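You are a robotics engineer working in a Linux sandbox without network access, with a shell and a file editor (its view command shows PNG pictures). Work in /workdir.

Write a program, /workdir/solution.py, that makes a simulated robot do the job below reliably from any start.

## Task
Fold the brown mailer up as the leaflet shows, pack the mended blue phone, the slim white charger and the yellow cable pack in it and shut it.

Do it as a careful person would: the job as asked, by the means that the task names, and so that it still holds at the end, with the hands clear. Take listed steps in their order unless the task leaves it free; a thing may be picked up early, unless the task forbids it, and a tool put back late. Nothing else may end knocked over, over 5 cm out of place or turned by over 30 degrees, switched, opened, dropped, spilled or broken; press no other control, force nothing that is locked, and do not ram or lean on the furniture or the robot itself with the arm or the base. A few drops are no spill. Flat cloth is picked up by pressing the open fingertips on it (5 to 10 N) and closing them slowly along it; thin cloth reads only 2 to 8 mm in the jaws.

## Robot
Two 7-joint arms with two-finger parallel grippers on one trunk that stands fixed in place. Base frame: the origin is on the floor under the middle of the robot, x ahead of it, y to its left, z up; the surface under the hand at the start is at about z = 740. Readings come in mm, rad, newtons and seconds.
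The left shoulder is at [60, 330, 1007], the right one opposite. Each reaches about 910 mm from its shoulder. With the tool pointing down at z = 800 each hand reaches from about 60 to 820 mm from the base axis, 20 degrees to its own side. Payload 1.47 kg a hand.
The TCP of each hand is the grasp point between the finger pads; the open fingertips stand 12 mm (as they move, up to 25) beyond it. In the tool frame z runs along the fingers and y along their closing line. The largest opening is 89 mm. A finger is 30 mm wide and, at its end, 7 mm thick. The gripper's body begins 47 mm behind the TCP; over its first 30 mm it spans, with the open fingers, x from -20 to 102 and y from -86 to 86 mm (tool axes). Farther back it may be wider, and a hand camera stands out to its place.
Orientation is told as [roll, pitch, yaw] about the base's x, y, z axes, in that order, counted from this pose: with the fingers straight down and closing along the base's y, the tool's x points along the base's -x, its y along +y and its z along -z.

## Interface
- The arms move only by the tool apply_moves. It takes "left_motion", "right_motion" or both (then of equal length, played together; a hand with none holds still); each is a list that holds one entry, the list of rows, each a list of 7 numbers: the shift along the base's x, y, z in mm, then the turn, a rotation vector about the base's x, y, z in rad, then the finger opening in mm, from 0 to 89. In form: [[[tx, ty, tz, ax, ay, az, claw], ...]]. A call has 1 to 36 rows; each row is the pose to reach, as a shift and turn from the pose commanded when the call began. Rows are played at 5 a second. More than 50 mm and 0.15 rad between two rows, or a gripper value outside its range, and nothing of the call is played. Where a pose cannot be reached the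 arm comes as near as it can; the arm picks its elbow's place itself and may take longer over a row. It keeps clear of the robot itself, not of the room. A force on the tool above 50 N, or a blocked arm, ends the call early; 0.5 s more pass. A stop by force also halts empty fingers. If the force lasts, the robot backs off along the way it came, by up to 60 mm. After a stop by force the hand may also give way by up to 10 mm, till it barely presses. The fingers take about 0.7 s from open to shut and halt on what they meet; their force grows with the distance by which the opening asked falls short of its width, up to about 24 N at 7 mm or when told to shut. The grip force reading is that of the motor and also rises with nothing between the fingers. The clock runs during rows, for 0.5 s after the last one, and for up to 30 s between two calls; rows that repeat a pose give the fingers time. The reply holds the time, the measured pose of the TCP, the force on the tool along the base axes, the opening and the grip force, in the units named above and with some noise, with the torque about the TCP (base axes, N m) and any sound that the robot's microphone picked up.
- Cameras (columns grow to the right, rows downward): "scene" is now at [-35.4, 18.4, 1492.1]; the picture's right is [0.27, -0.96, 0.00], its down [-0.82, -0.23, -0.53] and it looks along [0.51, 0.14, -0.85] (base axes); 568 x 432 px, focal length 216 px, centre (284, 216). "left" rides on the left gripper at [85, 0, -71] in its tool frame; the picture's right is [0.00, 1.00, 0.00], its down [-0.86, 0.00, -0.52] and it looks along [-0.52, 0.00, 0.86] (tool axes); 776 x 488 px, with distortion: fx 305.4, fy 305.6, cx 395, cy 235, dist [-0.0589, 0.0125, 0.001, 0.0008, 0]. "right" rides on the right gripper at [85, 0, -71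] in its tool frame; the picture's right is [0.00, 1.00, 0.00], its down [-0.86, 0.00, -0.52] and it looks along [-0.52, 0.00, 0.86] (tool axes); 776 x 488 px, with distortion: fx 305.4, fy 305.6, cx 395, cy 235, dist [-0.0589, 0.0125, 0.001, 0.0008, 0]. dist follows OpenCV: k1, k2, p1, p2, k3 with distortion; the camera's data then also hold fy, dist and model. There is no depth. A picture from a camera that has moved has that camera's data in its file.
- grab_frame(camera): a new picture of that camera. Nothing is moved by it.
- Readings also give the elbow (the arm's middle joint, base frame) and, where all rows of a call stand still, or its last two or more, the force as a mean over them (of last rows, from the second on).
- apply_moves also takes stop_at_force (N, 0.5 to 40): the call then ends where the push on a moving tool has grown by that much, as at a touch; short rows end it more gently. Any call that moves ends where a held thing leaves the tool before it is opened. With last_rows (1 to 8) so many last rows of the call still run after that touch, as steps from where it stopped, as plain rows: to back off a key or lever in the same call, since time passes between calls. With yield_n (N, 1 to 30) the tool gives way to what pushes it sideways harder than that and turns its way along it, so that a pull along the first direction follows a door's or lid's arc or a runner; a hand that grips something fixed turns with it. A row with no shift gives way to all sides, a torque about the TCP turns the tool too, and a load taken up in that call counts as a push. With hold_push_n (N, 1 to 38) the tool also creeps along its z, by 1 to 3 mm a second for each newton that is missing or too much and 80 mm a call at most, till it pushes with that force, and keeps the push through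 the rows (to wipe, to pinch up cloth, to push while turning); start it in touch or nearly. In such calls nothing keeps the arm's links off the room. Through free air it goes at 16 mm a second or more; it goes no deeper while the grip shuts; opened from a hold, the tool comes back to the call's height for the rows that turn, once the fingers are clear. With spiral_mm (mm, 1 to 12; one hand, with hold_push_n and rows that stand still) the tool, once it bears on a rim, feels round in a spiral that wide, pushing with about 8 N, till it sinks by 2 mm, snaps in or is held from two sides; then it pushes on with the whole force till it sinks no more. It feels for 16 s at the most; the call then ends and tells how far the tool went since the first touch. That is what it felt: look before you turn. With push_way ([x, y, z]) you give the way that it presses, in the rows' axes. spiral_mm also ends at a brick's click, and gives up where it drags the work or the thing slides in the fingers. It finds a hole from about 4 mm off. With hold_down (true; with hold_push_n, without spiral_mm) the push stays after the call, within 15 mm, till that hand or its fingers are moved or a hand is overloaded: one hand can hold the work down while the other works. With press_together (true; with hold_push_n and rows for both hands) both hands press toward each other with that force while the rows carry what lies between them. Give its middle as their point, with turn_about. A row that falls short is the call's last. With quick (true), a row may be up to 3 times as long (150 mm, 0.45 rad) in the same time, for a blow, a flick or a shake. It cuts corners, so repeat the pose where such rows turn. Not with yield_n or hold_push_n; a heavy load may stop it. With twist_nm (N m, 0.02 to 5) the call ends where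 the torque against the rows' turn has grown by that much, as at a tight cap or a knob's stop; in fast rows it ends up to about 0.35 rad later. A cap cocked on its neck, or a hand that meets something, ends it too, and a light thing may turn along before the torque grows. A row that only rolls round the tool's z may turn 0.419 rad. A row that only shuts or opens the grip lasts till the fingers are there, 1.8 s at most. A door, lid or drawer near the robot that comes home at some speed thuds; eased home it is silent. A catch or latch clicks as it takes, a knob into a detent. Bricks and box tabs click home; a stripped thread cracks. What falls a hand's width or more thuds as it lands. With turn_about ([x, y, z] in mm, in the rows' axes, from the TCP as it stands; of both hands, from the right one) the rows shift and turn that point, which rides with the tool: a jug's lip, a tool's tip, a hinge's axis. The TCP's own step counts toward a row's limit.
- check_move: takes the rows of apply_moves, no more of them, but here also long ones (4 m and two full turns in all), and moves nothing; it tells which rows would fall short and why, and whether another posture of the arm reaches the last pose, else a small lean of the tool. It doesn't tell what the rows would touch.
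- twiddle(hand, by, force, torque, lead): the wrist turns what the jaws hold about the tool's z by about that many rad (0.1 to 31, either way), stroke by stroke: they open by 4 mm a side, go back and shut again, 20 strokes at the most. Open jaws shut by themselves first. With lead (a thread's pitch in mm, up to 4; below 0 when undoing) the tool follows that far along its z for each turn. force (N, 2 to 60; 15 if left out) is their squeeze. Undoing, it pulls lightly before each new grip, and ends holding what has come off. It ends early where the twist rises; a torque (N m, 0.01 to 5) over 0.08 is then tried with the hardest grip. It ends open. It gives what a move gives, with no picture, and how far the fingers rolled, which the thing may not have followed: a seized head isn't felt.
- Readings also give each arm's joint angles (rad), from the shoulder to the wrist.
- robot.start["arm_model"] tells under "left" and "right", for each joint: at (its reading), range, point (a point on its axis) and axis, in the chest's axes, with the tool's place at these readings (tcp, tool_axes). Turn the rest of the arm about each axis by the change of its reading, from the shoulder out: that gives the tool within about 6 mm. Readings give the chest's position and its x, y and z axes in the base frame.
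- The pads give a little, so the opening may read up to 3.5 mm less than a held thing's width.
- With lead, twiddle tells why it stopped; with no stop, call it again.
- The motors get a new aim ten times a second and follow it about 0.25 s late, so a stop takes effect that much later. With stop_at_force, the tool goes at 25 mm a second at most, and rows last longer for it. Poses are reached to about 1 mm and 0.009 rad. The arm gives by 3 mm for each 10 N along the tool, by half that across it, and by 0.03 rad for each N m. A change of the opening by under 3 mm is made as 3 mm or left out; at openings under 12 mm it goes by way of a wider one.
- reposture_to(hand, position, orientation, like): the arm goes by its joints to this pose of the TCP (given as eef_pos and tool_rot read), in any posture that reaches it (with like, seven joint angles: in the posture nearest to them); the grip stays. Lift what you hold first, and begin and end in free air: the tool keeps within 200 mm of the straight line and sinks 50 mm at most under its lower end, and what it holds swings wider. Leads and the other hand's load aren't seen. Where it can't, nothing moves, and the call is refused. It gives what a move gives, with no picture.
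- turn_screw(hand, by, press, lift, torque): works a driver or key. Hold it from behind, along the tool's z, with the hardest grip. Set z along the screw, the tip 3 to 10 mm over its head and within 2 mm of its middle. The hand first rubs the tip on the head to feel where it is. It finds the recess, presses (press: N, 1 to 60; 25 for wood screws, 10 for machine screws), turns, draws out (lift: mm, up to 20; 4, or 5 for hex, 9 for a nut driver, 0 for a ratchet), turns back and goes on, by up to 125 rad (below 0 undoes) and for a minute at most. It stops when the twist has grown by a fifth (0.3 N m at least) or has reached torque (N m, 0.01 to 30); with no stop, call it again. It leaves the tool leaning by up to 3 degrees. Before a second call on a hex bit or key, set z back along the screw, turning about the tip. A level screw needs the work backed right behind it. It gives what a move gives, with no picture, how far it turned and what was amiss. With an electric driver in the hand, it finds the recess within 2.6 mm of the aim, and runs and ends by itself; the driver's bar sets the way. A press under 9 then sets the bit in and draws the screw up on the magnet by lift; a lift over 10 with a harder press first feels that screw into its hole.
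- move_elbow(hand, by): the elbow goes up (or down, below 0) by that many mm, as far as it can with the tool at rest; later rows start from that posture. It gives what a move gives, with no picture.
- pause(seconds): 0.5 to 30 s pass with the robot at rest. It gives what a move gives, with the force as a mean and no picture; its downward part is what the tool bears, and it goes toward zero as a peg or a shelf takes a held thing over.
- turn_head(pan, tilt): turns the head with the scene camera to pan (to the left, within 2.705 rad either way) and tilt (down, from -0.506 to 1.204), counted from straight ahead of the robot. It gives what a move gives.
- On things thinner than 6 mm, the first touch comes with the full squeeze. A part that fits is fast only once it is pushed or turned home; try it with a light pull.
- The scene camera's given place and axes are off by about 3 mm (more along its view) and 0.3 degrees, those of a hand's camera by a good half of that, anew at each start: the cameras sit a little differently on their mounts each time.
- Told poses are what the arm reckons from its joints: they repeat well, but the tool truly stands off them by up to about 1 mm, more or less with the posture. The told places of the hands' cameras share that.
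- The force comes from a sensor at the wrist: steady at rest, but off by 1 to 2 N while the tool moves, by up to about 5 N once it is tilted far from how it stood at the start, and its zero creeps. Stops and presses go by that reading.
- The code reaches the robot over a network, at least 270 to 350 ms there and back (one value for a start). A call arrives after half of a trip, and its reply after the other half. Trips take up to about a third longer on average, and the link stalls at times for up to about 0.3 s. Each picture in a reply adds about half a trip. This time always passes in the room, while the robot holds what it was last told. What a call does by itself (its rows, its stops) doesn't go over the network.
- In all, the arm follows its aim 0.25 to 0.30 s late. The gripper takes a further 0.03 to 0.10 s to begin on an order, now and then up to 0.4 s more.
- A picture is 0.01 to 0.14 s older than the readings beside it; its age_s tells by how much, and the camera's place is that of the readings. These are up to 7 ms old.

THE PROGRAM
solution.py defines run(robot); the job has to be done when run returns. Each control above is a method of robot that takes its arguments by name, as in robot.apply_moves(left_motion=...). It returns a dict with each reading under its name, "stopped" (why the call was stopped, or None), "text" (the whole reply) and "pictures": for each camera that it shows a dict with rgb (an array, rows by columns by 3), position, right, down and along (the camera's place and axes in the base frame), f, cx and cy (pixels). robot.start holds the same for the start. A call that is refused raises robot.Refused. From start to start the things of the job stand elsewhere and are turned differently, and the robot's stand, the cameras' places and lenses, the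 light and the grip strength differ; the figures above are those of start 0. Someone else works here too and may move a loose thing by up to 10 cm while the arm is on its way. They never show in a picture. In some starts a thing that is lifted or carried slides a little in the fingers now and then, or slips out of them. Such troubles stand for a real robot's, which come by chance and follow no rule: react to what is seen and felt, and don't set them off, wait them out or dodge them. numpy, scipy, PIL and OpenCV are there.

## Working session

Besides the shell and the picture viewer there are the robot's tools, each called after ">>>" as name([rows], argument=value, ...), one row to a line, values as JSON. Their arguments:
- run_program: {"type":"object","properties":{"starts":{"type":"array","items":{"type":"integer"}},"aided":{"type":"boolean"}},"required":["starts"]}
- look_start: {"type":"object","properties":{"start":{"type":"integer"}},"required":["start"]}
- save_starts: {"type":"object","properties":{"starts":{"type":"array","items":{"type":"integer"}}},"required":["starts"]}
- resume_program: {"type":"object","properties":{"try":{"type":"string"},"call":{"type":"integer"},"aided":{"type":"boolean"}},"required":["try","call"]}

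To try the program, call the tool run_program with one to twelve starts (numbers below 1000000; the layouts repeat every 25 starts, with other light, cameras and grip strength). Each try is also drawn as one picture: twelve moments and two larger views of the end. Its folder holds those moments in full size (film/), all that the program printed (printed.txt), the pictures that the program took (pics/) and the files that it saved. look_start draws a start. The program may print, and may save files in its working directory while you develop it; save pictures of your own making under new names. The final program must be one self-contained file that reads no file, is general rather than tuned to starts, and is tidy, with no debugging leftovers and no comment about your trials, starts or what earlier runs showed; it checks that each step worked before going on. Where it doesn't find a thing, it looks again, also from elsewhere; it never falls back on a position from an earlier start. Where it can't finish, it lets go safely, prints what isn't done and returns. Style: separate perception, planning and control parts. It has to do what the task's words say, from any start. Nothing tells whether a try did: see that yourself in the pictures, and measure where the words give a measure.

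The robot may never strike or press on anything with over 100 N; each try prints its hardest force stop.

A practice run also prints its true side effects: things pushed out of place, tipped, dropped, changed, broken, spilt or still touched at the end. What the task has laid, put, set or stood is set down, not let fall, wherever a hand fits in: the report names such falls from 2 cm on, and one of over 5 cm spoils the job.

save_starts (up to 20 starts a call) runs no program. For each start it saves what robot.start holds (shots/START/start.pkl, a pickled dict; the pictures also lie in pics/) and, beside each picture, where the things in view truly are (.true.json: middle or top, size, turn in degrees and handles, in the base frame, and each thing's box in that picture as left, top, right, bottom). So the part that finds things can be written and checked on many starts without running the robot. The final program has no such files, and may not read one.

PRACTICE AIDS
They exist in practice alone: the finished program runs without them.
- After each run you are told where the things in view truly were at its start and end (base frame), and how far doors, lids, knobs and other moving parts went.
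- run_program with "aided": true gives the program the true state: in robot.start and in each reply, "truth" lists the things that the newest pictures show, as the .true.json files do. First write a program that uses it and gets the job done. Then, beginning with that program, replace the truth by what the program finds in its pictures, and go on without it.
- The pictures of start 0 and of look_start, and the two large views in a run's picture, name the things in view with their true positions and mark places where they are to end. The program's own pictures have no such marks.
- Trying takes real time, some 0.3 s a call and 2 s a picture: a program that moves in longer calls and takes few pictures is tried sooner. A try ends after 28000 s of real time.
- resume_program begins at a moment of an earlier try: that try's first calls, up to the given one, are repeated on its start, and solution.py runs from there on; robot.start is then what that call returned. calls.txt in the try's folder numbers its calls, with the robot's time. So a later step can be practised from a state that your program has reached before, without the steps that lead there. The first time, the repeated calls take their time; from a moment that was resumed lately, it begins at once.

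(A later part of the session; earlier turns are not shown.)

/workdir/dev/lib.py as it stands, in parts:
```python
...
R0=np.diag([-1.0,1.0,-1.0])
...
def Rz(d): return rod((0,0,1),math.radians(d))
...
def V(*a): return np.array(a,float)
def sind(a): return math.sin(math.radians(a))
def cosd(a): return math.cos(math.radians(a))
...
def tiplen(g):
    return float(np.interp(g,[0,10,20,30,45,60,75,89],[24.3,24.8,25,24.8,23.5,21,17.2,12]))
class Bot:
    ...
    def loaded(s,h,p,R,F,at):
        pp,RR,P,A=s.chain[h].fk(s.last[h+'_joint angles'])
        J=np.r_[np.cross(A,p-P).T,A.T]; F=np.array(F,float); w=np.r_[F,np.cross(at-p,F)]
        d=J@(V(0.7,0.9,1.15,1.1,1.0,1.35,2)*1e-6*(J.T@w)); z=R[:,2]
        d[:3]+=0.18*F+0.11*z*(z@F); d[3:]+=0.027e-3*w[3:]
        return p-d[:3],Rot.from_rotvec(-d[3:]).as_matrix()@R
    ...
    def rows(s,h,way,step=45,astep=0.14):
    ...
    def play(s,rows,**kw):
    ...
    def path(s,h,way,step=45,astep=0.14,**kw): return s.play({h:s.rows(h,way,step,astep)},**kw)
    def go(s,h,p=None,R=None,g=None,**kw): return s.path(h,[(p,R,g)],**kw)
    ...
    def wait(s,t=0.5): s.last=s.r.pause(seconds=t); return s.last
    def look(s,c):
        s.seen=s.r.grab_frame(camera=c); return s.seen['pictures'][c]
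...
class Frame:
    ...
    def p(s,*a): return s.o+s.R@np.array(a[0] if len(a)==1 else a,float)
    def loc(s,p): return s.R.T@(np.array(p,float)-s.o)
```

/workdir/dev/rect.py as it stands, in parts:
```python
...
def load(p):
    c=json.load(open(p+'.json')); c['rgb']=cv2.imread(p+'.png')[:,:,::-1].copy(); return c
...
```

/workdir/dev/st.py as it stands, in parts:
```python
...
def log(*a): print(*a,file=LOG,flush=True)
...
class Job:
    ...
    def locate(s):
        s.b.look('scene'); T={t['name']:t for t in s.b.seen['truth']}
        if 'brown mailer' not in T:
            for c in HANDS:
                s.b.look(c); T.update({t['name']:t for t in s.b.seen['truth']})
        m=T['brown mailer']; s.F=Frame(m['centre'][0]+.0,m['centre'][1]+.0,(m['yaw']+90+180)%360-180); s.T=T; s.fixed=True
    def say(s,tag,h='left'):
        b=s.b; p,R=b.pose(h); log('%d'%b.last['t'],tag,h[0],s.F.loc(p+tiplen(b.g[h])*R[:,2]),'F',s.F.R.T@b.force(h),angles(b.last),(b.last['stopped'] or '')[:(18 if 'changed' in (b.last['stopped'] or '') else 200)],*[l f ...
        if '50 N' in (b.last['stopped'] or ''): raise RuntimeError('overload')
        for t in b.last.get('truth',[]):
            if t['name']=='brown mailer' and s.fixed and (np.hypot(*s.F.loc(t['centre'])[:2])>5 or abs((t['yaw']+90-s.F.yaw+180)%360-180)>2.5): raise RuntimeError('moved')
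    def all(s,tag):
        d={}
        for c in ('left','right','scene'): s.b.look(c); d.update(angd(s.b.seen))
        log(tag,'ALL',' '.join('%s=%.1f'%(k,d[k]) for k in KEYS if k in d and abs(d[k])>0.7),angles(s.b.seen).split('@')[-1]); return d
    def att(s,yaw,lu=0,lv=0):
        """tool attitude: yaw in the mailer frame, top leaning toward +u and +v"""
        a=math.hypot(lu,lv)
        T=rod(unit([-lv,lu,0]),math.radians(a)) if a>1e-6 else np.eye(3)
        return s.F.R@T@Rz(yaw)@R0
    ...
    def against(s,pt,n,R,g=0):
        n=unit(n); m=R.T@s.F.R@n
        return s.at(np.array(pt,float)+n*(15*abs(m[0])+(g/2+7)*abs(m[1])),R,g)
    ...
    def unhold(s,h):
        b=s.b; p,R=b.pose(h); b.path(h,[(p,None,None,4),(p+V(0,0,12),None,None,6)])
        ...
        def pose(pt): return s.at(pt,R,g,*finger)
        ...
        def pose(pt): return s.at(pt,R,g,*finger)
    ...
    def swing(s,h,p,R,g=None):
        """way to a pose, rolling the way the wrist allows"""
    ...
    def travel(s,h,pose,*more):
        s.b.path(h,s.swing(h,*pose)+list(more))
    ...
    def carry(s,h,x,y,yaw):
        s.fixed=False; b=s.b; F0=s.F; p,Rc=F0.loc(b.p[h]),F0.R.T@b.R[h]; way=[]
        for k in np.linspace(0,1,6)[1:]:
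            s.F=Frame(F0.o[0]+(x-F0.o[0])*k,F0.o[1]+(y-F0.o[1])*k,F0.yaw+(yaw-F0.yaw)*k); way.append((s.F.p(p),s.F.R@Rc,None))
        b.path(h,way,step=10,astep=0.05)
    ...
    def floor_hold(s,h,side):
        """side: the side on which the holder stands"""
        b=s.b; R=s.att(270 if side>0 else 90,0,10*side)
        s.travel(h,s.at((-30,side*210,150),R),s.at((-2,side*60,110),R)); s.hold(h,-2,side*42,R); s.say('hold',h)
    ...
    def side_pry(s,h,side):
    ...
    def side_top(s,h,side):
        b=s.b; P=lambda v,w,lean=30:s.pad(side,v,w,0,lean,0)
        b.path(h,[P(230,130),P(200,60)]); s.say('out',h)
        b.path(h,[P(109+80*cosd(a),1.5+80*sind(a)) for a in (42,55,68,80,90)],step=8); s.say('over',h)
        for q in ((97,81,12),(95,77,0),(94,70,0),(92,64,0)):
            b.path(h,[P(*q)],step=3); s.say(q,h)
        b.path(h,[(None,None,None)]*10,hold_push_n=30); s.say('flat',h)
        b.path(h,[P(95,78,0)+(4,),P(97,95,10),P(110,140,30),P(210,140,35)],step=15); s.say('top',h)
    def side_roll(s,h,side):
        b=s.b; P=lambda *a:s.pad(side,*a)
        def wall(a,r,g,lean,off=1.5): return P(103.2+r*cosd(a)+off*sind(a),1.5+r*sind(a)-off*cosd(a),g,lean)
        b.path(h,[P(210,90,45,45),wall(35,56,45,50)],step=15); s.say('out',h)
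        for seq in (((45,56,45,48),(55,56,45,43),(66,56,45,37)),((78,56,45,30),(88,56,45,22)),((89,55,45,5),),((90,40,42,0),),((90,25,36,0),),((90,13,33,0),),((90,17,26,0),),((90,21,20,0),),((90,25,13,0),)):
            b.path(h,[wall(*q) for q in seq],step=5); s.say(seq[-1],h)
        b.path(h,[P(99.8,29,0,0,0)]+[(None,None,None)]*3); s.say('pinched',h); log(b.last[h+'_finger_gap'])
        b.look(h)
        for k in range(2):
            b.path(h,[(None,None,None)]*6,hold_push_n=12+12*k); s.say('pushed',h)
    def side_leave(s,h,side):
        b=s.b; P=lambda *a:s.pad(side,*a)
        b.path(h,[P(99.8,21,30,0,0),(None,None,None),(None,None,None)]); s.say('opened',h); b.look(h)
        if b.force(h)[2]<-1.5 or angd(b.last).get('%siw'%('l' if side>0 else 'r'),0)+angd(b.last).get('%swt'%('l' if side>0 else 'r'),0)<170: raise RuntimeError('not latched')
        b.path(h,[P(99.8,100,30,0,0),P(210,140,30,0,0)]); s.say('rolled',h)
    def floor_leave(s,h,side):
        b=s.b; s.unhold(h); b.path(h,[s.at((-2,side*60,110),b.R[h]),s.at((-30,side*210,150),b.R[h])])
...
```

>>> resume_program(try="046_start0", call=179, aided=true)

```text
start 0: the program ran to its end; ended at 530 s after 29 calls; force stops 0; side effects: mailer is still touched; mailer right inner is still touched; picture: runs/049_start0/film.png
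truly, at the start (base frame, mm): brown mailer middle [423.0, 274.0, 741.0], turned -108.0 degrees; mended blue phone middle [585.0, -119.0, 754.0], turned 172.0 degrees; brown mailer inside top [427.0, 273.0, 743.0], turned -108.0 degrees; slim white charger middle [491.0, -106.0, 754.0], turned 172.0 degrees; yellow cable pack middle [406.0, -95.0, 754.0], turned 82.0 degrees; small job board middle [486.0, -106.0, 759.0], turned 82.0 degrees; brown mailer back wall middle [513.0, 246.0, 741.0], turned to -0.0 degrees (shut 90.0, open 0.0); brown mailer lid middle [601.0, 218.0, 741.0], turned to -0.0 degrees (shut 90.0, open 0.0); brown mailer right back ear middle [474.0, 125.0, 741.0], turned to 0.0 degrees (shut 90.0, open 0.0); brown mailer left back ear middle [550.0, 368.0, 741.0], turned to 0.0 degrees (shut 90.0, open 0.0); brown mailer right outer wall middle [383.0, 144.0, 741.0], turned to 0.0 degrees (shut 90.0, open 0.0); brown mailer left outer wall middle [464.0, 404.0, 741.0], turned to 0.0 degrees (shut 90.0, open 0.0); brown mailer front wall middle [334.0, 302.0, 741.0], turned to 0.0 degrees (shut 90.0, open 0.0); brown mailer right inner wall middle [361.0, 77.0, 741.0], turned to 0.0 degrees (shut 90.0, open 0.0); brown mailer right lid wing middle [567.0, 107.0, 741.0], turned to 0.0 degrees (shut 90.0, open 0.0); brown mailer left lid wing middle [637.0, 329.0, 741.0], turned to 0.0 degrees (shut 90.0, open 0.0)
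truly, at the end (base frame, mm): brown mailer middle [481.0, 178.0, 741.0], turned -114.0 degrees; mended blue phone middle [585.0, -119.0, 754.0], turned 172.0 degrees; brown mailer inside top [485.0, 177.0, 743.0], turned -114.0 degrees; slim white charger middle [491.0, -106.0, 754.0], turned 172.0 degrees; yellow cable pack middle [406.0, -95.0, 754.0], turned 82.0 degrees; brown mailer right inner wall middle [449.0, 105.0, 784.0], turned to 75.9 degrees (shut 90.0, open 0.0); brown mailer right outer wall middle [439.0, 82.0, 774.0], turned to 87.0 degrees (shut 90.0, open 0.0); brown mailer right wall top middle [439.0, 84.0, 808.0], turned to 68.6 degrees (shut 90.0, open 0.0); brown mailer front wall middle [424.0, 204.0, 774.0], turned to 87.5 degrees (shut 90.0, open 0.0); brown mailer back wall middle [539.0, 153.0, 774.0], turned to 87.2 degrees (shut 90.0, open 0.0); brown mailer left lid wing middle [589.0, 257.0, 867.0], turned to 0.8 degrees (shut 90.0, open 0.0); brown mailer lid middle [542.0, 151.0, 866.0], turned to 0.6 degrees (shut 90.0, open 0.0); brown mailer left inner wall middle [520.0, 266.0, 776.0], turned to 98.3 degrees (shut 90.0, open 0.0); brown mailer left wall top middle [522.0, 270.0, 807.0], turned to 81.0 degrees (shut 90.0, open 0.0); brown mailer left outer wall middle [523.0, 273.0, 774.0], turned to 89.6 degrees (shut 90.0, open 0.0); brown mailer left front ear middle [490.0, 284.0, 774.0], turned to 89.5 degrees (shut 90.0, open 0.0)
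truly, parts that move: brown mailer back wall turns from 90 (shut) to 0 (open) degrees: -0 at the start, -0 to 87.7 on the way, 87.2 at the end; brown mailer lid turns from 90 (shut) to 0 (open) degrees: -0 at the start, -0 to 0.8 on the way, 0.6 at the end; brown mailer right back ear turns from 90 (shut) to 0 (open) degrees: 0 at the start, 0 to 0 on the way, 0 at the end; brown mailer left back ear turns from 90 (shut) to 0 (open) degrees: 0 at the start, 0 to 90.1 on the way, 89.5 at the end; brown mailer right outer wall turns from 90 (shut) to 0 (open) degrees: 0 at the start, 0 to 87 on the way, 87 at the end; brown mailer left outer wall turns from 90 (shut) to 0 (open) degrees: 0 at the start, 0 to 90.4 on the way, 89.6 at the end; brown mailer front wall turns from 90 (shut) to 0 (open) degrees: 0 at the start, 0 to 87.9 on the way, 87.5 at the end; brown mailer right inner wall turns from 90 (shut) to 0 (open) degrees: 0 at the start, 0 to 76 on the way, 75.9 at the end
```

```bash
cd /workdir; ./lf 049 | sed 's/[fb]w=[0-9.]* //g; s/r[oiw][wt]=[0-9.]* //g'
```

```text
478 out l [  0.3 200.5  59.6] F [-1.5  0.4  1.2] low=46.5 lwt=5.7 liw=24.2 @481,178,741 y-24 t0 
482 over l [ -0.5 109.7  81.2] F [-0.7  0.7  0.6] low=84.5 lwt=6.0 liw=24.8 @481,178,741 y-24 t0 
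484 (97, 81, 12) l [-0.4 98.7 81.2] F [-0.5  2.2  1.5] low=90.4 lwt=10.4 liw=33.3 @481,178,741 y-24 t0 
486 (95, 77, 0) l [ 0.5 96.2 78.5] F [0.  2.2 5.5] low=90.4 lwt=15.5 liw=48.1 @481,178,741 y-24 t0 
487 (94, 70, 0) l [ 0.8 93.9 74.4] F [-3.9 -0.8 12.8] low=90.4 lwt=24.2 liw=62.1 @481,178,741 y-24 t0 
489 (92, 64, 0) l [ 0.5 91.9 68.6] F [-3.9 -0.4 11.4] low=88.5 lwt=73.0 liw=39.9 @481,178,741 y-24 t0 
491 flat l [ 3.6 87.1 59.6] F [-7.4 -9.7 29.3] low=88.8 lwt=98.1 liw=48.5 @481,178,741 y-24 t0 
497 top l [ -1.1 211.  139.4] F [-1.1  0.1  0.3] lwt=54.3 liw=28.7 @481,178,741 y-24 t0 
499 out l [  0.3 136.2  49.6] F [-1.9  0.3  1.3] low=51.9 lwt=70.5 liw=34.1 @481,178,741 y-24 t0 
502 (66, 56, 45, 37) l [  0.2 110.3  65.4] F [-1.1  0.3  0.7] low=66.0 lwt=63.0 liw=31.3 @481,178,741 y-24 t0 
504 (88, 56, 45, 22) l [ 0.  86.  66.1] F [-0.6  1.1 -0.2] low=86.9 lwt=57.7 liw=30.3 @481,178,741 y-24 t0 
506 (89, 55, 45, 5) l [ 0.4 83.4 58.7] F [-0.1 -0.   0.8] low=88.4 lwt=70.7 liw=35.0 @481,178,741 y-24 t0 
508 (90, 40, 42, 0) l [ 0.3 83.7 41.5] F [0.2 0.2 1.8] low=89.3 lwt=85.1 liw=43.3 @481,178,741 y-24 t0 
510 (90, 25, 36, 0) l [ 0.  86.9 26.6] F [-1.4  0.6  0.1] low=88.9 lwt=94.8 liw=51.5 @481,178,741 y-24 t0 
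511 (90, 13, 33, 0) l [ 0.5 87.8 15.2] F [ 0.4 -0.9  1.9] low=89.0 lwt=98.0 liw=56.8 @481,178,741 y-24 t0 
513 (90, 17, 26, 0) l [-0.  91.1 19.1] F [-1.1 -1.2 -0.5] low=89.1 lwt=98.0 liw=61.7 @481,178,741 y-24 t0 
515 (90, 21, 20, 0) l [ 0.7 92.8 21. ] F [ 1.2 -4.1  0.3] low=89.1 lwt=95.9 liw=66.1 @481,178,741 y-24 t0 
517 (90, 25, 13, 0) l [ 0.1 96.9 24.8] F [ 1.4 -2.9 -6.9] low=89.3 lwt=74.7 liw=97.0 @481,178,742 y-24 t0 
518 pinched l [  0.2 100.1  27.3] F [-2.5 -0.  -7.1] low=89.9 lwt=71.5 liw=108.6 @481,178,742 y-24 t0 
9.2
521 pushed l [  0.9 100.4  25.3] F [-9.1 -1.9 10.8] low=89.8 lwt=77.7 liw=102.6 @481,178,741 y-24 t0 
523 pushed l [  3.2 100.4  21.1] F [-10.   -2.6  20.3] low=89.9 lwt=80.9 liw=99.4 @481,178,741 y-24 t0  heard: click, click
525 opened l [-3.4 99.5 17.8] F [ 0.  -0.1  0.2] low=89.6 lwt=81.0 liw=98.3 @481,178,741 y-24 t0 
528 rolled l [ -0.2 210.2 139.7] F [0.4 0.2 0.2] low=89.6 lwt=81.0 liw=98.3 @481,178,741 y-24 t0 
left side ALL low=89.6 lwt=81.0 liw=98.3 481,178,741 y-24 t0
```

```bash
cd /workdir; python3 - <<'E'
s=open('dev/st.py').read()
s=s.replace("""        for q in ((97,81,12),(95,77,0),(94,70,0),(92,64,0)):
            b.path(h,[P(*q)],step=3); s.say(q,h)
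        b.path(h,[(None,None,None)]*10,hold_push_n=30); s.say('flat',h)
        b.path(h,[P(95,78,0)+(4,),P(97,95,10),P(110,140,30),P(210,140,35)],step=15); s.say('top',h)
""","""        p,R,_=P(96,68,0); at=s.F.p(0,96*side,68)
        b.path(h,[P(98,81,12),P(97,76,0),b.loaded(h,P(97,72,0)[0],R,W*12,at)+(0,2),b.loaded(h,p,R,W*24,at)+(0,2)]+[(None,None,None)]*6,step=3); s.say('flat',h)
        b.path(h,[P(97,78,0)+(4,),P(100,95,10),P(115,130,30),P(210,130,35)],step=15); s.say('top',h)
""")
s=s.replace("""        for k in range(2):
            b.path(h,[(None,None,None)]*6,hold_push_n=12+12*k); s.say('pushed',h)
""","""        p,R,_=P(99.8,25,0,0,0)
        for F in (18,26,34):
            b.path(h,[b.loaded(h,p,R,W*F,s.F.p(0,99.8*side,25))+(0,2)]+[(None,None,None)]*3); s.say('pushed',h)
            if 'click' in b.last['text']: break
        b.path(h,[(p+W*1,R,0,3)]); s.say('eased',h)
""")
s=s.replace("b.path(h,[P(99.8,21,30,0,0),(None,None,None),(None,None,None)]); s.say('opened',h); b.look(h)","b.path(h,[(None,None,30),(None,None,None),(None,None,None)]); s.say('opened',h); b.look(h)")
open('dev/st.py','w').write(s)
E
cat > dev/x.py <<'E'
def run(robot):
    s=Job(robot); b=s.b; b.g={'left':0,'right':0}
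    s.side_pry('right',-1); s.side_top('right',-1); s.side_roll('right',-1); s.all('right side')
    s.floor_leave('left',1); s.carry('right',480,175,-24); s.say('carried','right'); s.side_leave('right',-1); s.locate(); s.all('moved')
    s.floor_hold('right',-1); s.locate(); s.side_pry('left',1); s.side_top('left',1); s.side_roll('left',1); s.floor_leave('right',-1); s.all('left side')
E
./mk
```

```text
(no output)
```

>>> resume_program(try="045_start0", call=103, aided=true)

```text
start 0: the program ran to its end; ended at 563 s after 111 calls; force stops 0; side effects: mailer left side is still touched; mailer left inner is still touched; picture: runs/050_start0/film.png
truly, at the start (base frame, mm): brown mailer middle [423.0, 274.0, 741.0], turned -108.0 degrees; mended blue phone middle [585.0, -119.0, 754.0], turned 172.0 degrees; brown mailer inside top [427.0, 273.0, 743.0], turned -108.0 degrees; slim white charger middle [491.0, -106.0, 754.0], turned 172.0 degrees; yellow cable pack middle [406.0, -95.0, 754.0], turned 82.0 degrees; small job board middle [486.0, -106.0, 759.0], turned 82.0 degrees; brown mailer back wall middle [513.0, 246.0, 741.0], turned to -0.0 degrees (shut 90.0, open 0.0); brown mailer lid middle [601.0, 218.0, 741.0], turned to -0.0 degrees (shut 90.0, open 0.0); brown mailer right back ear middle [474.0, 125.0, 741.0], turned to 0.0 degrees (shut 90.0, open 0.0); brown mailer left back ear middle [550.0, 368.0, 741.0], turned to 0.0 degrees (shut 90.0, open 0.0); brown mailer right outer wall middle [383.0, 144.0, 741.0], turned to 0.0 degrees (shut 90.0, open 0.0); brown mailer left outer wall middle [464.0, 404.0, 741.0], turned to 0.0 degrees (shut 90.0, open 0.0); brown mailer front wall middle [334.0, 302.0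, 741.0], turned to 0.0 degrees (shut 90.0, open 0.0); brown mailer right inner wall middle [361.0, 77.0, 741.0], turned to 0.0 degrees (shut 90.0, open 0.0); brown mailer right lid wing middle [567.0, 107.0, 741.0], turned to 0.0 degrees (shut 90.0, open 0.0); brown mailer left lid wing middle [637.0, 329.0, 741.0], turned to 0.0 degrees (shut 90.0, open 0.0)
truly, at the end (base frame, mm): brown mailer middle [481.0, 175.0, 743.0], turned -114.0 degrees; mended blue phone middle [585.0, -119.0, 754.0], turned 172.0 degrees; brown mailer inside top [484.0, 174.0, 744.0], turned -114.0 degrees; slim white charger middle [491.0, -106.0, 754.0], turned 172.0 degrees; yellow cable pack middle [406.0, -95.0, 754.0], turned 82.0 degrees; brown mailer left inner wall middle [520.0, 264.0, 777.0], turned to 98.2 degrees (shut 90.0, open 0.0); brown mailer left outer wall middle [522.0, 270.0, 776.0], turned to 89.7 degrees (shut 90.0, open 0.0); brown mailer left wall top middle [521.0, 267.0, 809.0], turned to 82.1 degrees (shut 90.0, open 0.0); brown mailer left back ear middle [553.0, 253.0, 775.0], turned to 89.6 degrees (shut 90.0, open 0.0); brown mailer left front ear middle [489.0, 281.0, 775.0], turned to 89.6 degrees (shut 90.0, open 0.0); brown mailer back wall middle [537.0, 150.0, 776.0], turned to 89.1 degrees (shut 90.0, open 0.0); brown mailer front wall middle [424.0, 200.0, 775.0], turned to 89.1 degrees (shut 90.0, open 0.0); brown mailer right lid wing middle [491.0, 43.0, 868.0], turned to 1.1 degrees (shut 90.0, open 0.0); brown mailer lid middle [538.0, 150.0, 868.0], turned to 0.8 degrees (shut 90.0, open 0.0); brown mailer right wall top middle [440.0, 83.0, 808.0], turned to 81.7 degrees (shut 90.0, open 0.0); brown mailer right outer wall middle [439.0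, 80.0, 775.0], turned to 89.6 degrees (shut 90.0, open 0.0)
truly, parts that move: brown mailer back wall turns from 90 (shut) to 0 (open) degrees: -0 at the start, -0 to 89.1 on the way, 89.1 at the end; brown mailer lid turns from 90 (shut) to 0 (open) degrees: -0 at the start, -0 to 1 on the way, 0.8 at the end; brown mailer right back ear turns from 90 (shut) to 0 (open) degrees: 0 at the start, 0 to 90 on the way, 89.5 at the end; brown mailer left back ear turns from 90 (shut) to 0 (open) degrees: 0 at the start, 0 to 89.7 on the way, 89.6 at the end; brown mailer right outer wall turns from 90 (shut) to 0 (open) degrees: 0 at the start, 0 to 90.4 on the way, 89.6 at the end; brown mailer left outer wall turns from 90 (shut) to 0 (open) degrees: 0 at the start, 0 to 90.2 on the way, 89.7 at the end; brown mailer front wall turns from 90 (shut) to 0 (open) degrees: 0 at the start, 0 to 89.1 on the way, 89.1 at the end; brown mailer right inner wall turns from 90 (shut) to 0 (open) degrees: 0 at the start, 0 to 109.1 on the way, 97.6 at the end
```

```bash
cd /workdir; ./lf 050 | sed 's/[fb]w=[0-9.]* //g' | sed -E '/^[0-9]+ .* l \[/ s/r[oiw][wt]=[0-9.]* //g'
```

```text
336 free r [  -0.1 -206.4   63.4] F [ 0.4  0.1 -0.1] rwt=6.7 riw=9.8 @484,292,741 y3 t0 
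347 upright r [   0.8 -182.8   38.3] F [ 2.1  0.4 -0.2] row=9.9 rwt=18.1 riw=22.5 @484,292,741 y3 t0 
349 gripped r [  -0.4 -185.9   33.8] F [ 4.5 10.3  0.3] row=8.9 rwt=19.3 riw=28.0 @483,291,741 y3 t0 
3.2
351 30 r [  -1.9 -176.4   62.5] F [ 3.   9.7 -6.7] low=1.6 row=30.0 rwt=11.1 riw=15.1 @483,291,743 y3 t1 
354 60 r [  -1.  -151.3   90.1] F [ 0.6  3.3 -6.8] low=2.5 row=55.7 rwt=3.6 riw=2.9 @483,291,745 y3 t2 
357 86 r [   0.4 -107.5  101.7] F [ 0.4 -1.4 -6.9] low=2.0 row=84.8 rwt=2.9 riw=1.2 @484,291,744 y3 t1 
366 let go r [   1.  -200.1  130.3] F [1.9 1.2 0.2] low=0.8 rwt=7.2 riw=7.5 @484,291,741 y3 t0 
368 out r [  -0.2 -200.    60.7] F [1.5 1.  0.3] low=0.8 row=45.4 rwt=7.2 riw=7.5 @484,291,741 y3 t0 
372 over r [   0.1 -108.7   81.8] F [1.4 0.4 0.8] row=86.1 rwt=11.1 riw=11.8 @484,291,741 y3 t0 
379 flat r [  0.7 -98.5  66.9] F [-0.3 -2.1 21.9] row=84.7 rwt=93.8 riw=10.6 @484,291,741 y3 t0 
384 top r [   0.1 -209.3  130.4] F [2.2 1.4 0.2] rwt=51.8 riw=11.4 @484,291,741 y3 t0 
387 out r [   0.4 -135.6   50.2] F [3.3 1.4 2.2] row=52.3 rwt=82.8 riw=16.7 @484,291,741 y3 t0 
389 (66, 56, 45, 37) r [  -0.  -108.7   66.8] F [2.  1.2 0.9] row=75.8 rwt=65.8 riw=14.0 @484,291,741 y3 t0 
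391 (88, 56, 45, 22) r [  0.6 -85.7  65.5] F [1.1 0.4 1.1] row=87.5 rwt=71.2 riw=14.5 @484,291,741 y3 t0 
393 (89, 55, 45, 5) r [ -0.3 -83.5  58.2] F [-0.4  0.   1. ] row=88.5 rwt=85.7 riw=18.0 @484,291,741 y3 t0 
394 (90, 40, 42, 0) r [  0.  -83.4  41.1] F [0.1 0.5 2.1] row=90.3 rwt=99.3 riw=26.5 @484,291,741 y3 t0 
397 (90, 25, 36, 0) r [  0.6 -86.3  27.5] F [0.8 1.1 1.5] row=90.3 rwt=99.3 riw=44.7 @484,291,741 y3 t0 
399 (90, 13, 33, 0) r [ -1.1 -88.6  13. ] F [-0.3  1.  -0.7] row=90.3 rwt=99.3 riw=57.2 @484,291,741 y3 t0 
402 (90, 17, 26, 0) r [ -1.2 -92.3  16.3] F [-0.3  0.8  0.9] row=89.1 rwt=95.4 riw=66.3 @484,291,741 y3 t0 
403 (90, 21, 20, 0) r [ -1.  -94.4  18.1] F [-0.1  3.3 -5.3] row=89.0 rwt=84.1 riw=82.7 @484,291,741 y3 t0 
405 (90, 25, 13, 0) r [ -0.1 -97.8  23.8] F [-0.6  2.  -1.5] row=89.5 rwt=71.3 riw=103.0 @484,291,741 y3 t0 
406 pinched r [  0.1 -99.9  26.6] F [ 1.1  1.9 -0.2] row=89.9 rwt=71.0 riw=109.1 @484,291,741 y3 t0 
9.2
410 pushed r [  0.1 -99.8  26.5] F [ 0.6 -0.2 17.2] row=90.0 rwt=71.9 riw=108.3 @484,291,741 y3 t0 
413 pushed r [  0.1 -99.9  26.2] F [ 0.7  1.1 23.3] row=90.0 rwt=74.5 riw=105.7 @484,291,741 y3 t0 
415 pushed r [ -0.  -99.8  25.3] F [ 0.8  0.7 30.1] row=90.0 rwt=81.1 riw=99.3 @484,291,741 y3 t0  heard: click, click
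418 eased r [  -0.  -100.    25.2] F [ 2.1  3.6 -0.5] row=89.7 rwt=81.6 riw=98.7 @484,291,741 y3 t0 
right side ALL row=89.7 rwt=81.6 riw=98.7 484,291,741 y3 t0
430 carried r [  -0.5 -100.2   27.2] F [-0.2  0.2 -0.1] row=89.7 rwt=81.6 riw=98.8 @481,175,742 y-24 t0 
432 opened r [  -0.4 -100.1   26.7] F [-0.2  0.   0. ] row=89.6 rwt=81.6 riw=97.7 @481,175,741 y-24 t0 
434 rolled r [   0.2 -210.3  141. ] F [0.1 0.  0. ] row=89.6 rwt=81.6 riw=97.7 @481,175,741 y-24 t0 
moved ALL row=89.6 rwt=81.6 riw=97.7 481,175,741 y-24 t0
456 hold r [ -2.  -42.1   4.6] F [ 0.2  0.1 30.9] row=89.6 rwt=81.6 riw=97.7 @481,175,741 y-24 t0 
478 free l [ -0.4 205.1  61.7] F [-0.8 -0.2  0.2] lwt=14.3 liw=5.8 @481,174,741 y-24 t0 
490 upright l [ -0.1 183.7  37.4] F [-1.4  0.5  0.1] low=8.7 lwt=28.1 liw=12.6 @481,174,741 y-24 t0 
491 gripped l [  0.4 186.5  31.4] F [-2.3 -6.2  0.6] low=4.4 lwt=32.6 liw=19.4 @481,174,741 y-24 t0 
3.2
494 30 l [  0.3 175.9  61.5] F [ 0.1 -5.6 -5.2] low=31.6 lwt=17.6 liw=8.1 @481,175,741 y-24 t0 
496 60 l [ -0.1 151.9  89. ] F [ 0.  -2.1 -7. ] low=55.6 lwt=6.9 @481,175,744 y-24 t1 
499 86 l [  0.1 108.9 101.2] F [ 1.7  1.2 -6.2] low=83.4 lwt=6.0 @481,175,743 y-24 t1 
507 let go l [  0.2 199.9 130.2] F [-0.8 -0.2  0.2] lwt=12.6 liw=3.6 @481,175,741 y-24 t0 
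509 out l [  0.7 200.4  60. ] F [-0.6 -0.7  0.3] low=44.4 lwt=12.6 liw=3.6 @481,175,741 y-24 t0 
513 over l [ -0.4 109.8  81.8] F [-0.3  0.6  0.6] low=83.9 lwt=19.6 liw=6.9 @481,175,741 y-24 t0 
519 flat l [ 2.1 95.6 66.8] F [ 0.9 -0.8 17.9] low=89.1 lwt=98.1 liw=6.8 @481,175,741 y-24 t0 
524 top l [  0.8 209.5 130.3] F [-0.9 -0.1  0.5] lwt=53.4 liw=6.7 @481,175,741 y-24 t0 
527 out l [  0.9 134.8  50.2] F [-1.9  0.9  1.8] low=54.0 lwt=87.8 liw=10.3 @481,175,741 y-24 t0 
529 (66, 56, 45, 37) l [  1.3 108.5  65.4] F [-0.6  0.2  0.9] low=78.0 lwt=69.5 liw=8.4 @481,175,741 y-24 t0 
532 (88, 56, 45, 22) l [-0.1 86.3 65.2] F [ 0.3 -0.1  1.4] low=88.3 lwt=75.8 liw=9.0 @481,175,741 y-24 t0 
534 (89, 55, 45, 5) l [ 0.4 82.9 59. ] F [ 0.4 -0.   1.7] low=89.8 lwt=90.0 liw=11.3 @481,175,741 y-24 t0 
535 (90, 40, 42, 0) l [ 0.6 83.2 42. ] F [-0.1 -0.4  2.6] low=90.0 lwt=99.3 liw=26.5 @481,175,741 y-24 t0 
538 (90, 25, 36, 0) l [ 0. 86. 27.] F [-0.8 -1.4  1.7] low=90.2 lwt=99.3 liw=44.8 @481,175,741 y-24 t0 
539 (90, 13, 33, 0) l [ 0.2 87.6 15.1] F [-0.3 -1.   2.3] low=90.1 lwt=99.2 liw=55.2 @481,175,741 y-24 t0 
541 (90, 17, 26, 0) l [-0.1 91.5 18.3] F [ 0.1 -0.3  0.4] low=89.0 lwt=88.6 liw=76.2 @481,175,741 y-24 t0 
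542 (90, 21, 20, 0) l [-0.8 93.7 20. ] F [-1.1 -2.6 -5.4] low=89.0 lwt=88.5 liw=76.4 @480,175,741 y-24 t0 
544 (90, 25, 13, 0) l [-0.3 97.2 24.1] F [-1.2 -2.4 -6.8] low=89.4 lwt=73.2 liw=99.5 @480,175,742 y-24 t0 
545 pinched l [ 0.2 99.9 26.6] F [-0.6 -2.  -7.7] low=90.0 lwt=68.8 liw=111.3 @481,175,742 y-24 t0 
9.2
549 pushed l [ 0.1 99.8 25.6] F [-1.5 -0.5 18.3] low=90.0 lwt=70.2 liw=109.9 @481,175,741 y-24 t0 
551 pushed l [  0.1 100.1  24.9] F [-1.6  0.4 23.5] low=90.0 lwt=75.6 liw=104.7 @481,175,741 y-24 t0 
553 pushed l [-0.  99.8 23.4] F [-1.4  0.4 30.1] low=89.9 lwt=81.8 liw=98.6 @481,175,741 y-24 t0  heard: click, click
555 eased l [-0.4 99.9 23.4] F [ 2.   0.  -4.6] low=89.7 lwt=82.2 liw=98.2 @480,175,741 y-24 t0 
left side ALL low=89.7 lwt=82.1 liw=98.2 row=89.6 rwt=81.7 481,175,743 y-24 t0
```

```bash
cd /workdir; cat >> dev/st.py <<'E'
    def pack(s,name,width,u,v,w,yaw):
        b=s.b; h='right'; t=s.T[name]; c=np.array(t['centre'],float); log(name,t['size'],t['yaw'])
        a=t['yaw']+(0 if t['size'][0]<t['size'][1] else 90); a=(a+90)%180-90
        R=Rz(a-90)@R0; g=width+22
        def at(z,gg): return V(c[0],c[1],z)-R[:,2]*tiplen(width),R,gg
        b.path(h,s.swing(h,*at(860,g))+[at(775,g),at(751,g)+(12,)]); s.say('around',h)
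        b.path(h,[(None,None,0)]+[(None,None,None)]*2); s.say('gripped',h); log(b.last[h+'_finger_gap'])
        R=s.att(yaw); P=lambda u,v,w,gg=0:(s.F.p(u,v,w+5)-R[:,2]*tiplen(width),R,gg)
        b.go(h,b.p[h]+W*90,step=25)
        b.path(h,s.swing(h,*P(u-25,-200,90))+[P(u-25,v,90),P(u-8,v,75)+(15,),P(u,v,w+20)+(15,),P(u,v,w+4)+(8,)]); s.say('over',h)
        b.path(h,[P(u,v,w-4)],stop_at_force=3,step=1); s.say('down',h)
        b.path(h,[(None,None,width+9),(None,None,None)]); s.say('let go',h)
        b.path(h,[P(u,v,w+22,width+9)+(10,),P(u-20,v,100,width+9)+(20,),P(u-25,-200,110,width+9)]); s.say('packed',h); b.look('scene')
    def lidp(s,phi,r,d,v=0):
        """point r along the lid and d off its inner side"""
        return V(62.5-r*sind(phi)-d*cosd(phi),v,66.5+r*cosd(phi)-d*sind(phi))
    def flap(s,h='right'):
        b=s.b; R=s.att(0,0,0); v=0
        def edge(phi,psi): return s.lidp(phi,119.6+58*cosd(psi),58*sind(psi),v)
        s.travel(h,s.at((0,-120,290),R),s.at((66,v,290),R),s.at((66,v,250),R)+(15,))
        b.path(h,[s.at((66,v,236),R)],stop_at_force=3,step=1); s.say('touch',h)
        z=s.F.loc(b.pose(h)[0])[2]-tiplen(0)
        for u,w,F in ((60,z,6),(48,z-1,9),(36,z-4,10)):
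            b.go(h,*b.loaded(h,s.at((u,v,w),R)[0],R,W*F,s.F.p(u,v,w)),step=3); s.say('bias',h)
        for psi in (35,55,75,95):
            b.go(h,*s.at(edge(-8,psi)+W*1.5-U*3,R),step=4); s.say(psi,h)
        b.path(h,[s.at(edge(-4,60)+W*8,R),s.at((20,v,270),R),s.at((0,-150,270),R)],step=15); s.say('flap',h)
    def wing_pose(s,side,pt,turn=0):
        R=s.F.R@Rz(-side*turn)@s.F.R.T@s.att(0,0,50*side); lead=-side*np.sign((s.F.R.T@R)[1,1])*7
        return s.at(pt*V(1,side,1),R,0,0,lead)
    def both(s,f,step=45,**kw):
        b=s.b; return b.play({h:b.rows(h,f(side),step) for h,side in (('left',1),('right',-1))},**kw)
    def wings(s):
        b=s.b; Q=s.wing_pose
        b.play({h:b.rows(h,s.swing(h,*Q(side,V(60,230,170)))) for h,side in (('left',1),('right',-1))})
        s.both(lambda e:[Q(e,V(74,153,140))],step=20); s.say('at wings')
        for a in (12,25,40,55,70):
            s.both(lambda e:[Q(e,s.lidp(2,74,51*sind(a)-5,92+51*cosd(a)))],step=3); s.say(a); s.say(a,'right')
        s.both(lambda e:[Q(e,s.lidp(2,78,33,98),-2),Q(e,s.lidp(2,82,25,88),-3)],step=3); s.say(90); s.say(90,'right')
        for phi in (15,30,45,58):
            s.both(lambda e:[Q(e,s.lidp(phi,82,25,88),-3)],step=4); s.say(phi); s.say(phi,'right')
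        s.both(lambda e:[Q(e,s.lidp(58,82,25,104),-3)+(4,),Q(e,V(-10,160,120))],step=15); s.say('wings in')
    def shut(s):
        b=s.b; RL=s.att(0,0,40); RR=s.att(0,0,-40)
        top=lambda phi,up=0:s.against(s.lidp(phi,85,-1.5-up,45),V(cosd(phi),0,sind(phi)),RL)
        def flap(phi,a,r=45): return s.at(s.lidp(phi,119.6,0,-45)+V(-r*sind(a)-1.5*cosd(a-180)-15,0,r*cosd(a)+4),RR)
        b.path('left',[s.at((20,160,190),RL),top(35,15),top(45)+(8,),top(57)+(4,)]); s.say('lid held')
        b.path('right',[s.at((-110,-160,170),RR),flap(57,80),flap(57,100)+(8,)]+[flap(57,a)+(5,) for a in (120,140,155,170)]); s.say('flap folded','right')
        for phi,r in ((62,45),(67,37),(72,27)):
            b.play({'left':b.rows('left',[top(phi)],3),'right':b.rows('right',[flap(phi,172,r)],3)}); s.say(phi); s.say(phi,'right')
        b.path('right',[s.at((-110,-60,95),RR)+(8,),s.at((-110,-200,130),RR)]); s.say('flap in','right')
        for phi in (80,86,90):
            b.go('left',*top(phi),step=3); s.say(phi)
        b.path('left',[(None,None,None)]*12,hold_push_n=20,push_way=[0,0,-1]); s.say('pressed shut')
        b.wait(5); s.unhold('left'); b.path('left',[s.at((-20,200,170),RL)]); s.say('clear'); b.wait(10); s.all('end')
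E
cat > dev/x.py <<'E'
def run(robot):
    s=Job(robot); b=s.b; b.g={'left':0,'right':0}
    s.side_leave('left',1); b.go('left',*s.at((-20,300,200),b.R['left'],0)); b.go('right',*s.at((-30,-260,200),b.R['right'],60)); s.locate(); b.look('right'); s.T.update({t['name']:t for t in b.seen['truth']}); s.fixed=False
    s.pack('slim white charger',50,0,-27,3,0); s.pack('yellow cable pack',40,4,37,3,0); s.pack('mended blue phone',54,-12,0,20,-90)
    b.go('right',g=0); s.locate(); s.fixed=False; s.all('packed'); s.flap(); s.all('flap'); s.locate(); s.fixed=False; s.wings(); s.all('wings'); s.locate(); s.fixed=False; s.shut()
E
./mk; tail -5 runs/050_start0/calls.txt; python3 -c "
import json
for t in json.load(open('shots/0/pics/000_scene.true.json')) if isinstance(json.load(open('shots/0/pics/000_scene.true.json')),list) else json.load(open('shots/0/pics/000_scene.true.json'))['things']:
  if 'brown' not in t['name']: print(t)
" 2>&1 | cut -c1-250
```

```text
210 558.6 s apply_moves
211 561.0 s apply_moves
212 561.3 s grab_frame
213 561.8 s grab_frame
214 562.4 s grab_frame
{'name': 'mended blue phone', 'centre': [585.0, -119.0, 754.0], 'size': [54.0, 120.0, 16.0], 'yaw': 172.0, 'tilt': 0, 'foot_top_z': [746.0, 762.0], 'box': [340, 187, 371, 206]}
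{'name': 'slim white charger', 'centre': [491.0, -106.0, 754.0], 'size': [50.0, 60.0, 17.0], 'yaw': 172.0, 'tilt': 0, 'foot_top_z': [746.0, 763.0], 'box': [341, 206, 359, 222]}
{'name': 'yellow cable pack', 'centre': [406.0, -95.0, 754.0], 'size': [90.0, 40.0, 16.0], 'yaw': 82.0, 'tilt': 0, 'foot_top_z': [746.0, 762.0], 'box': [332, 222, 358, 240]}
{'name': 'small job board', 'centre': [486.0, -106.0, 759.0], 'size': [150.0, 300.0, 38.0], 'yaw': 82.0, 'tilt': 0, 'foot_top_z': [740.0, 778.0], 'box': [320, 185, 374, 255]}
```

>>> resume_program(try="050_start0", call=211, aided=true)

```text
start 0: the program ran to its end; ended at 763 s after 89 calls; force stops 0; side effects: none; picture: runs/051_start0/film.png
truly, at the start (base frame, mm): brown mailer middle [423.0, 274.0, 741.0], turned -108.0 degrees; mended blue phone middle [585.0, -119.0, 754.0], turned 172.0 degrees; brown mailer inside top [427.0, 273.0, 743.0], turned -108.0 degrees; slim white charger middle [491.0, -106.0, 754.0], turned 172.0 degrees; yellow cable pack middle [406.0, -95.0, 754.0], turned 82.0 degrees; small job board middle [486.0, -106.0, 759.0], turned 82.0 degrees; brown mailer back wall middle [513.0, 246.0, 741.0], turned to -0.0 degrees (shut 90.0, open 0.0); brown mailer lid middle [601.0, 218.0, 741.0], turned to -0.0 degrees (shut 90.0, open 0.0); brown mailer right back ear middle [474.0, 125.0, 741.0], turned to 0.0 degrees (shut 90.0, open 0.0); brown mailer left back ear middle [550.0, 368.0, 741.0], turned to 0.0 degrees (shut 90.0, open 0.0); brown mailer right outer wall middle [383.0, 144.0, 741.0], turned to 0.0 degrees (shut 90.0, open 0.0); brown mailer left outer wall middle [464.0, 404.0, 741.0], turned to 0.0 degrees (shut 90.0, open 0.0); brown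 mailer front wall middle [334.0, 302.0, 741.0], turned to 0.0 degrees (shut 90.0, open 0.0); brown mailer right inner wall middle [361.0, 77.0, 741.0], turned to 0.0 degrees (shut 90.0, open 0.0); brown mailer right lid wing middle [567.0, 107.0, 741.0], turned to 0.0 degrees (shut 90.0, open 0.0); brown mailer left lid wing middle [637.0, 329.0, 741.0], turned to 0.0 degrees (shut 90.0, open 0.0)
truly, at the end (base frame, mm): brown mailer middle [496.0, 119.0, 741.0], turned -123.0 degrees; mended blue phone middle [489.0, 122.0, 768.0], turned 149.0 degrees; brown mailer inside top [499.0, 117.0, 743.0], turned -123.0 degrees; yellow cable pack middle [519.0, 149.0, 751.0], turned 146.0 degrees; brown mailer right wall top middle [441.0, 35.0, 807.0], turned to 81.8 degrees (shut 90.0, open 0.0); brown mailer right lid wing middle [471.0, 7.0, 867.0], turned to 50.5 degrees (shut 90.0, open 0.0); brown mailer right outer wall middle [440.0, 32.0, 774.0], turned to 89.6 degrees (shut 90.0, open 0.0); brown mailer right inner wall middle [443.0, 38.0, 775.0], turned to 97.5 degrees (shut 90.0, open 0.0); brown mailer left lid wing middle [587.0, 187.0, 867.0], turned to 53.9 degrees (shut 90.0, open 0.0); brown mailer left wall top middle [550.0, 203.0, 807.0], turned to 84.9 degrees (shut 90.0, open 0.0); brown mailer front wall middle [444.0, 152.0, 774.0], turned to 89.6 degrees (shut 90.0, open 0.0); brown mailer left outer wall middle [552.0, 206.0, 774.0], turned to 89.6 degrees (shut 90.0, open 0.0); brown mailer left inner wall middle [548.0, 200.0, 775.0], turned to 94.4 degrees (shut 90.0, open 0.0); brown mailer tuck flap middle [526.0, 99.0, 946.0], turned to 45.1 degrees (shut 90.0, open 0.0); brown mailer lid middle [545.0, 87.0, 866.0], turned to 1.4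 degrees (shut 90.0, open 0.0); small job board middle [486.0, -106.0, 759.0], turned 82.0 degrees
truly, parts that move: brown mailer back wall turns from 90 (shut) to 0 (open) degrees: -0 at the start, -0 to 90.5 on the way, 90.5 at the end; brown mailer lid turns from 90 (shut) to 0 (open) degrees: -0 at the start, -3.9 to 7.2 on the way, 1.4 at the end; brown mailer right back ear turns from 90 (shut) to 0 (open) degrees: 0 at the start, 0 to 90 on the way, 89.6 at the end; brown mailer left back ear turns from 90 (shut) to 0 (open) degrees: 0 at the start, 0 to 89.7 on the way, 89.6 at the end; brown mailer right outer wall turns from 90 (shut) to 0 (open) degrees: 0 at the start, 0 to 90.4 on the way, 89.6 at the end; brown mailer left outer wall turns from 90 (shut) to 0 (open) degrees: 0 at the start, 0 to 90.2 on the way, 89.6 at the end; brown mailer front wall turns from 90 (shut) to 0 (open) degrees: 0 at the start, 0 to 89.6 on the way, 89.6 at the end; brown mailer right inner wall turns from 90 (shut) to 0 (open) degrees: 0 at the start, 0 to 109.1 on the way, 97.5 at the end
!! 642.1 f reach, approached as far as the arm can: row 18 (row 18: the arm is stretched; short by 25.0 mm and 0.0 rad)
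```

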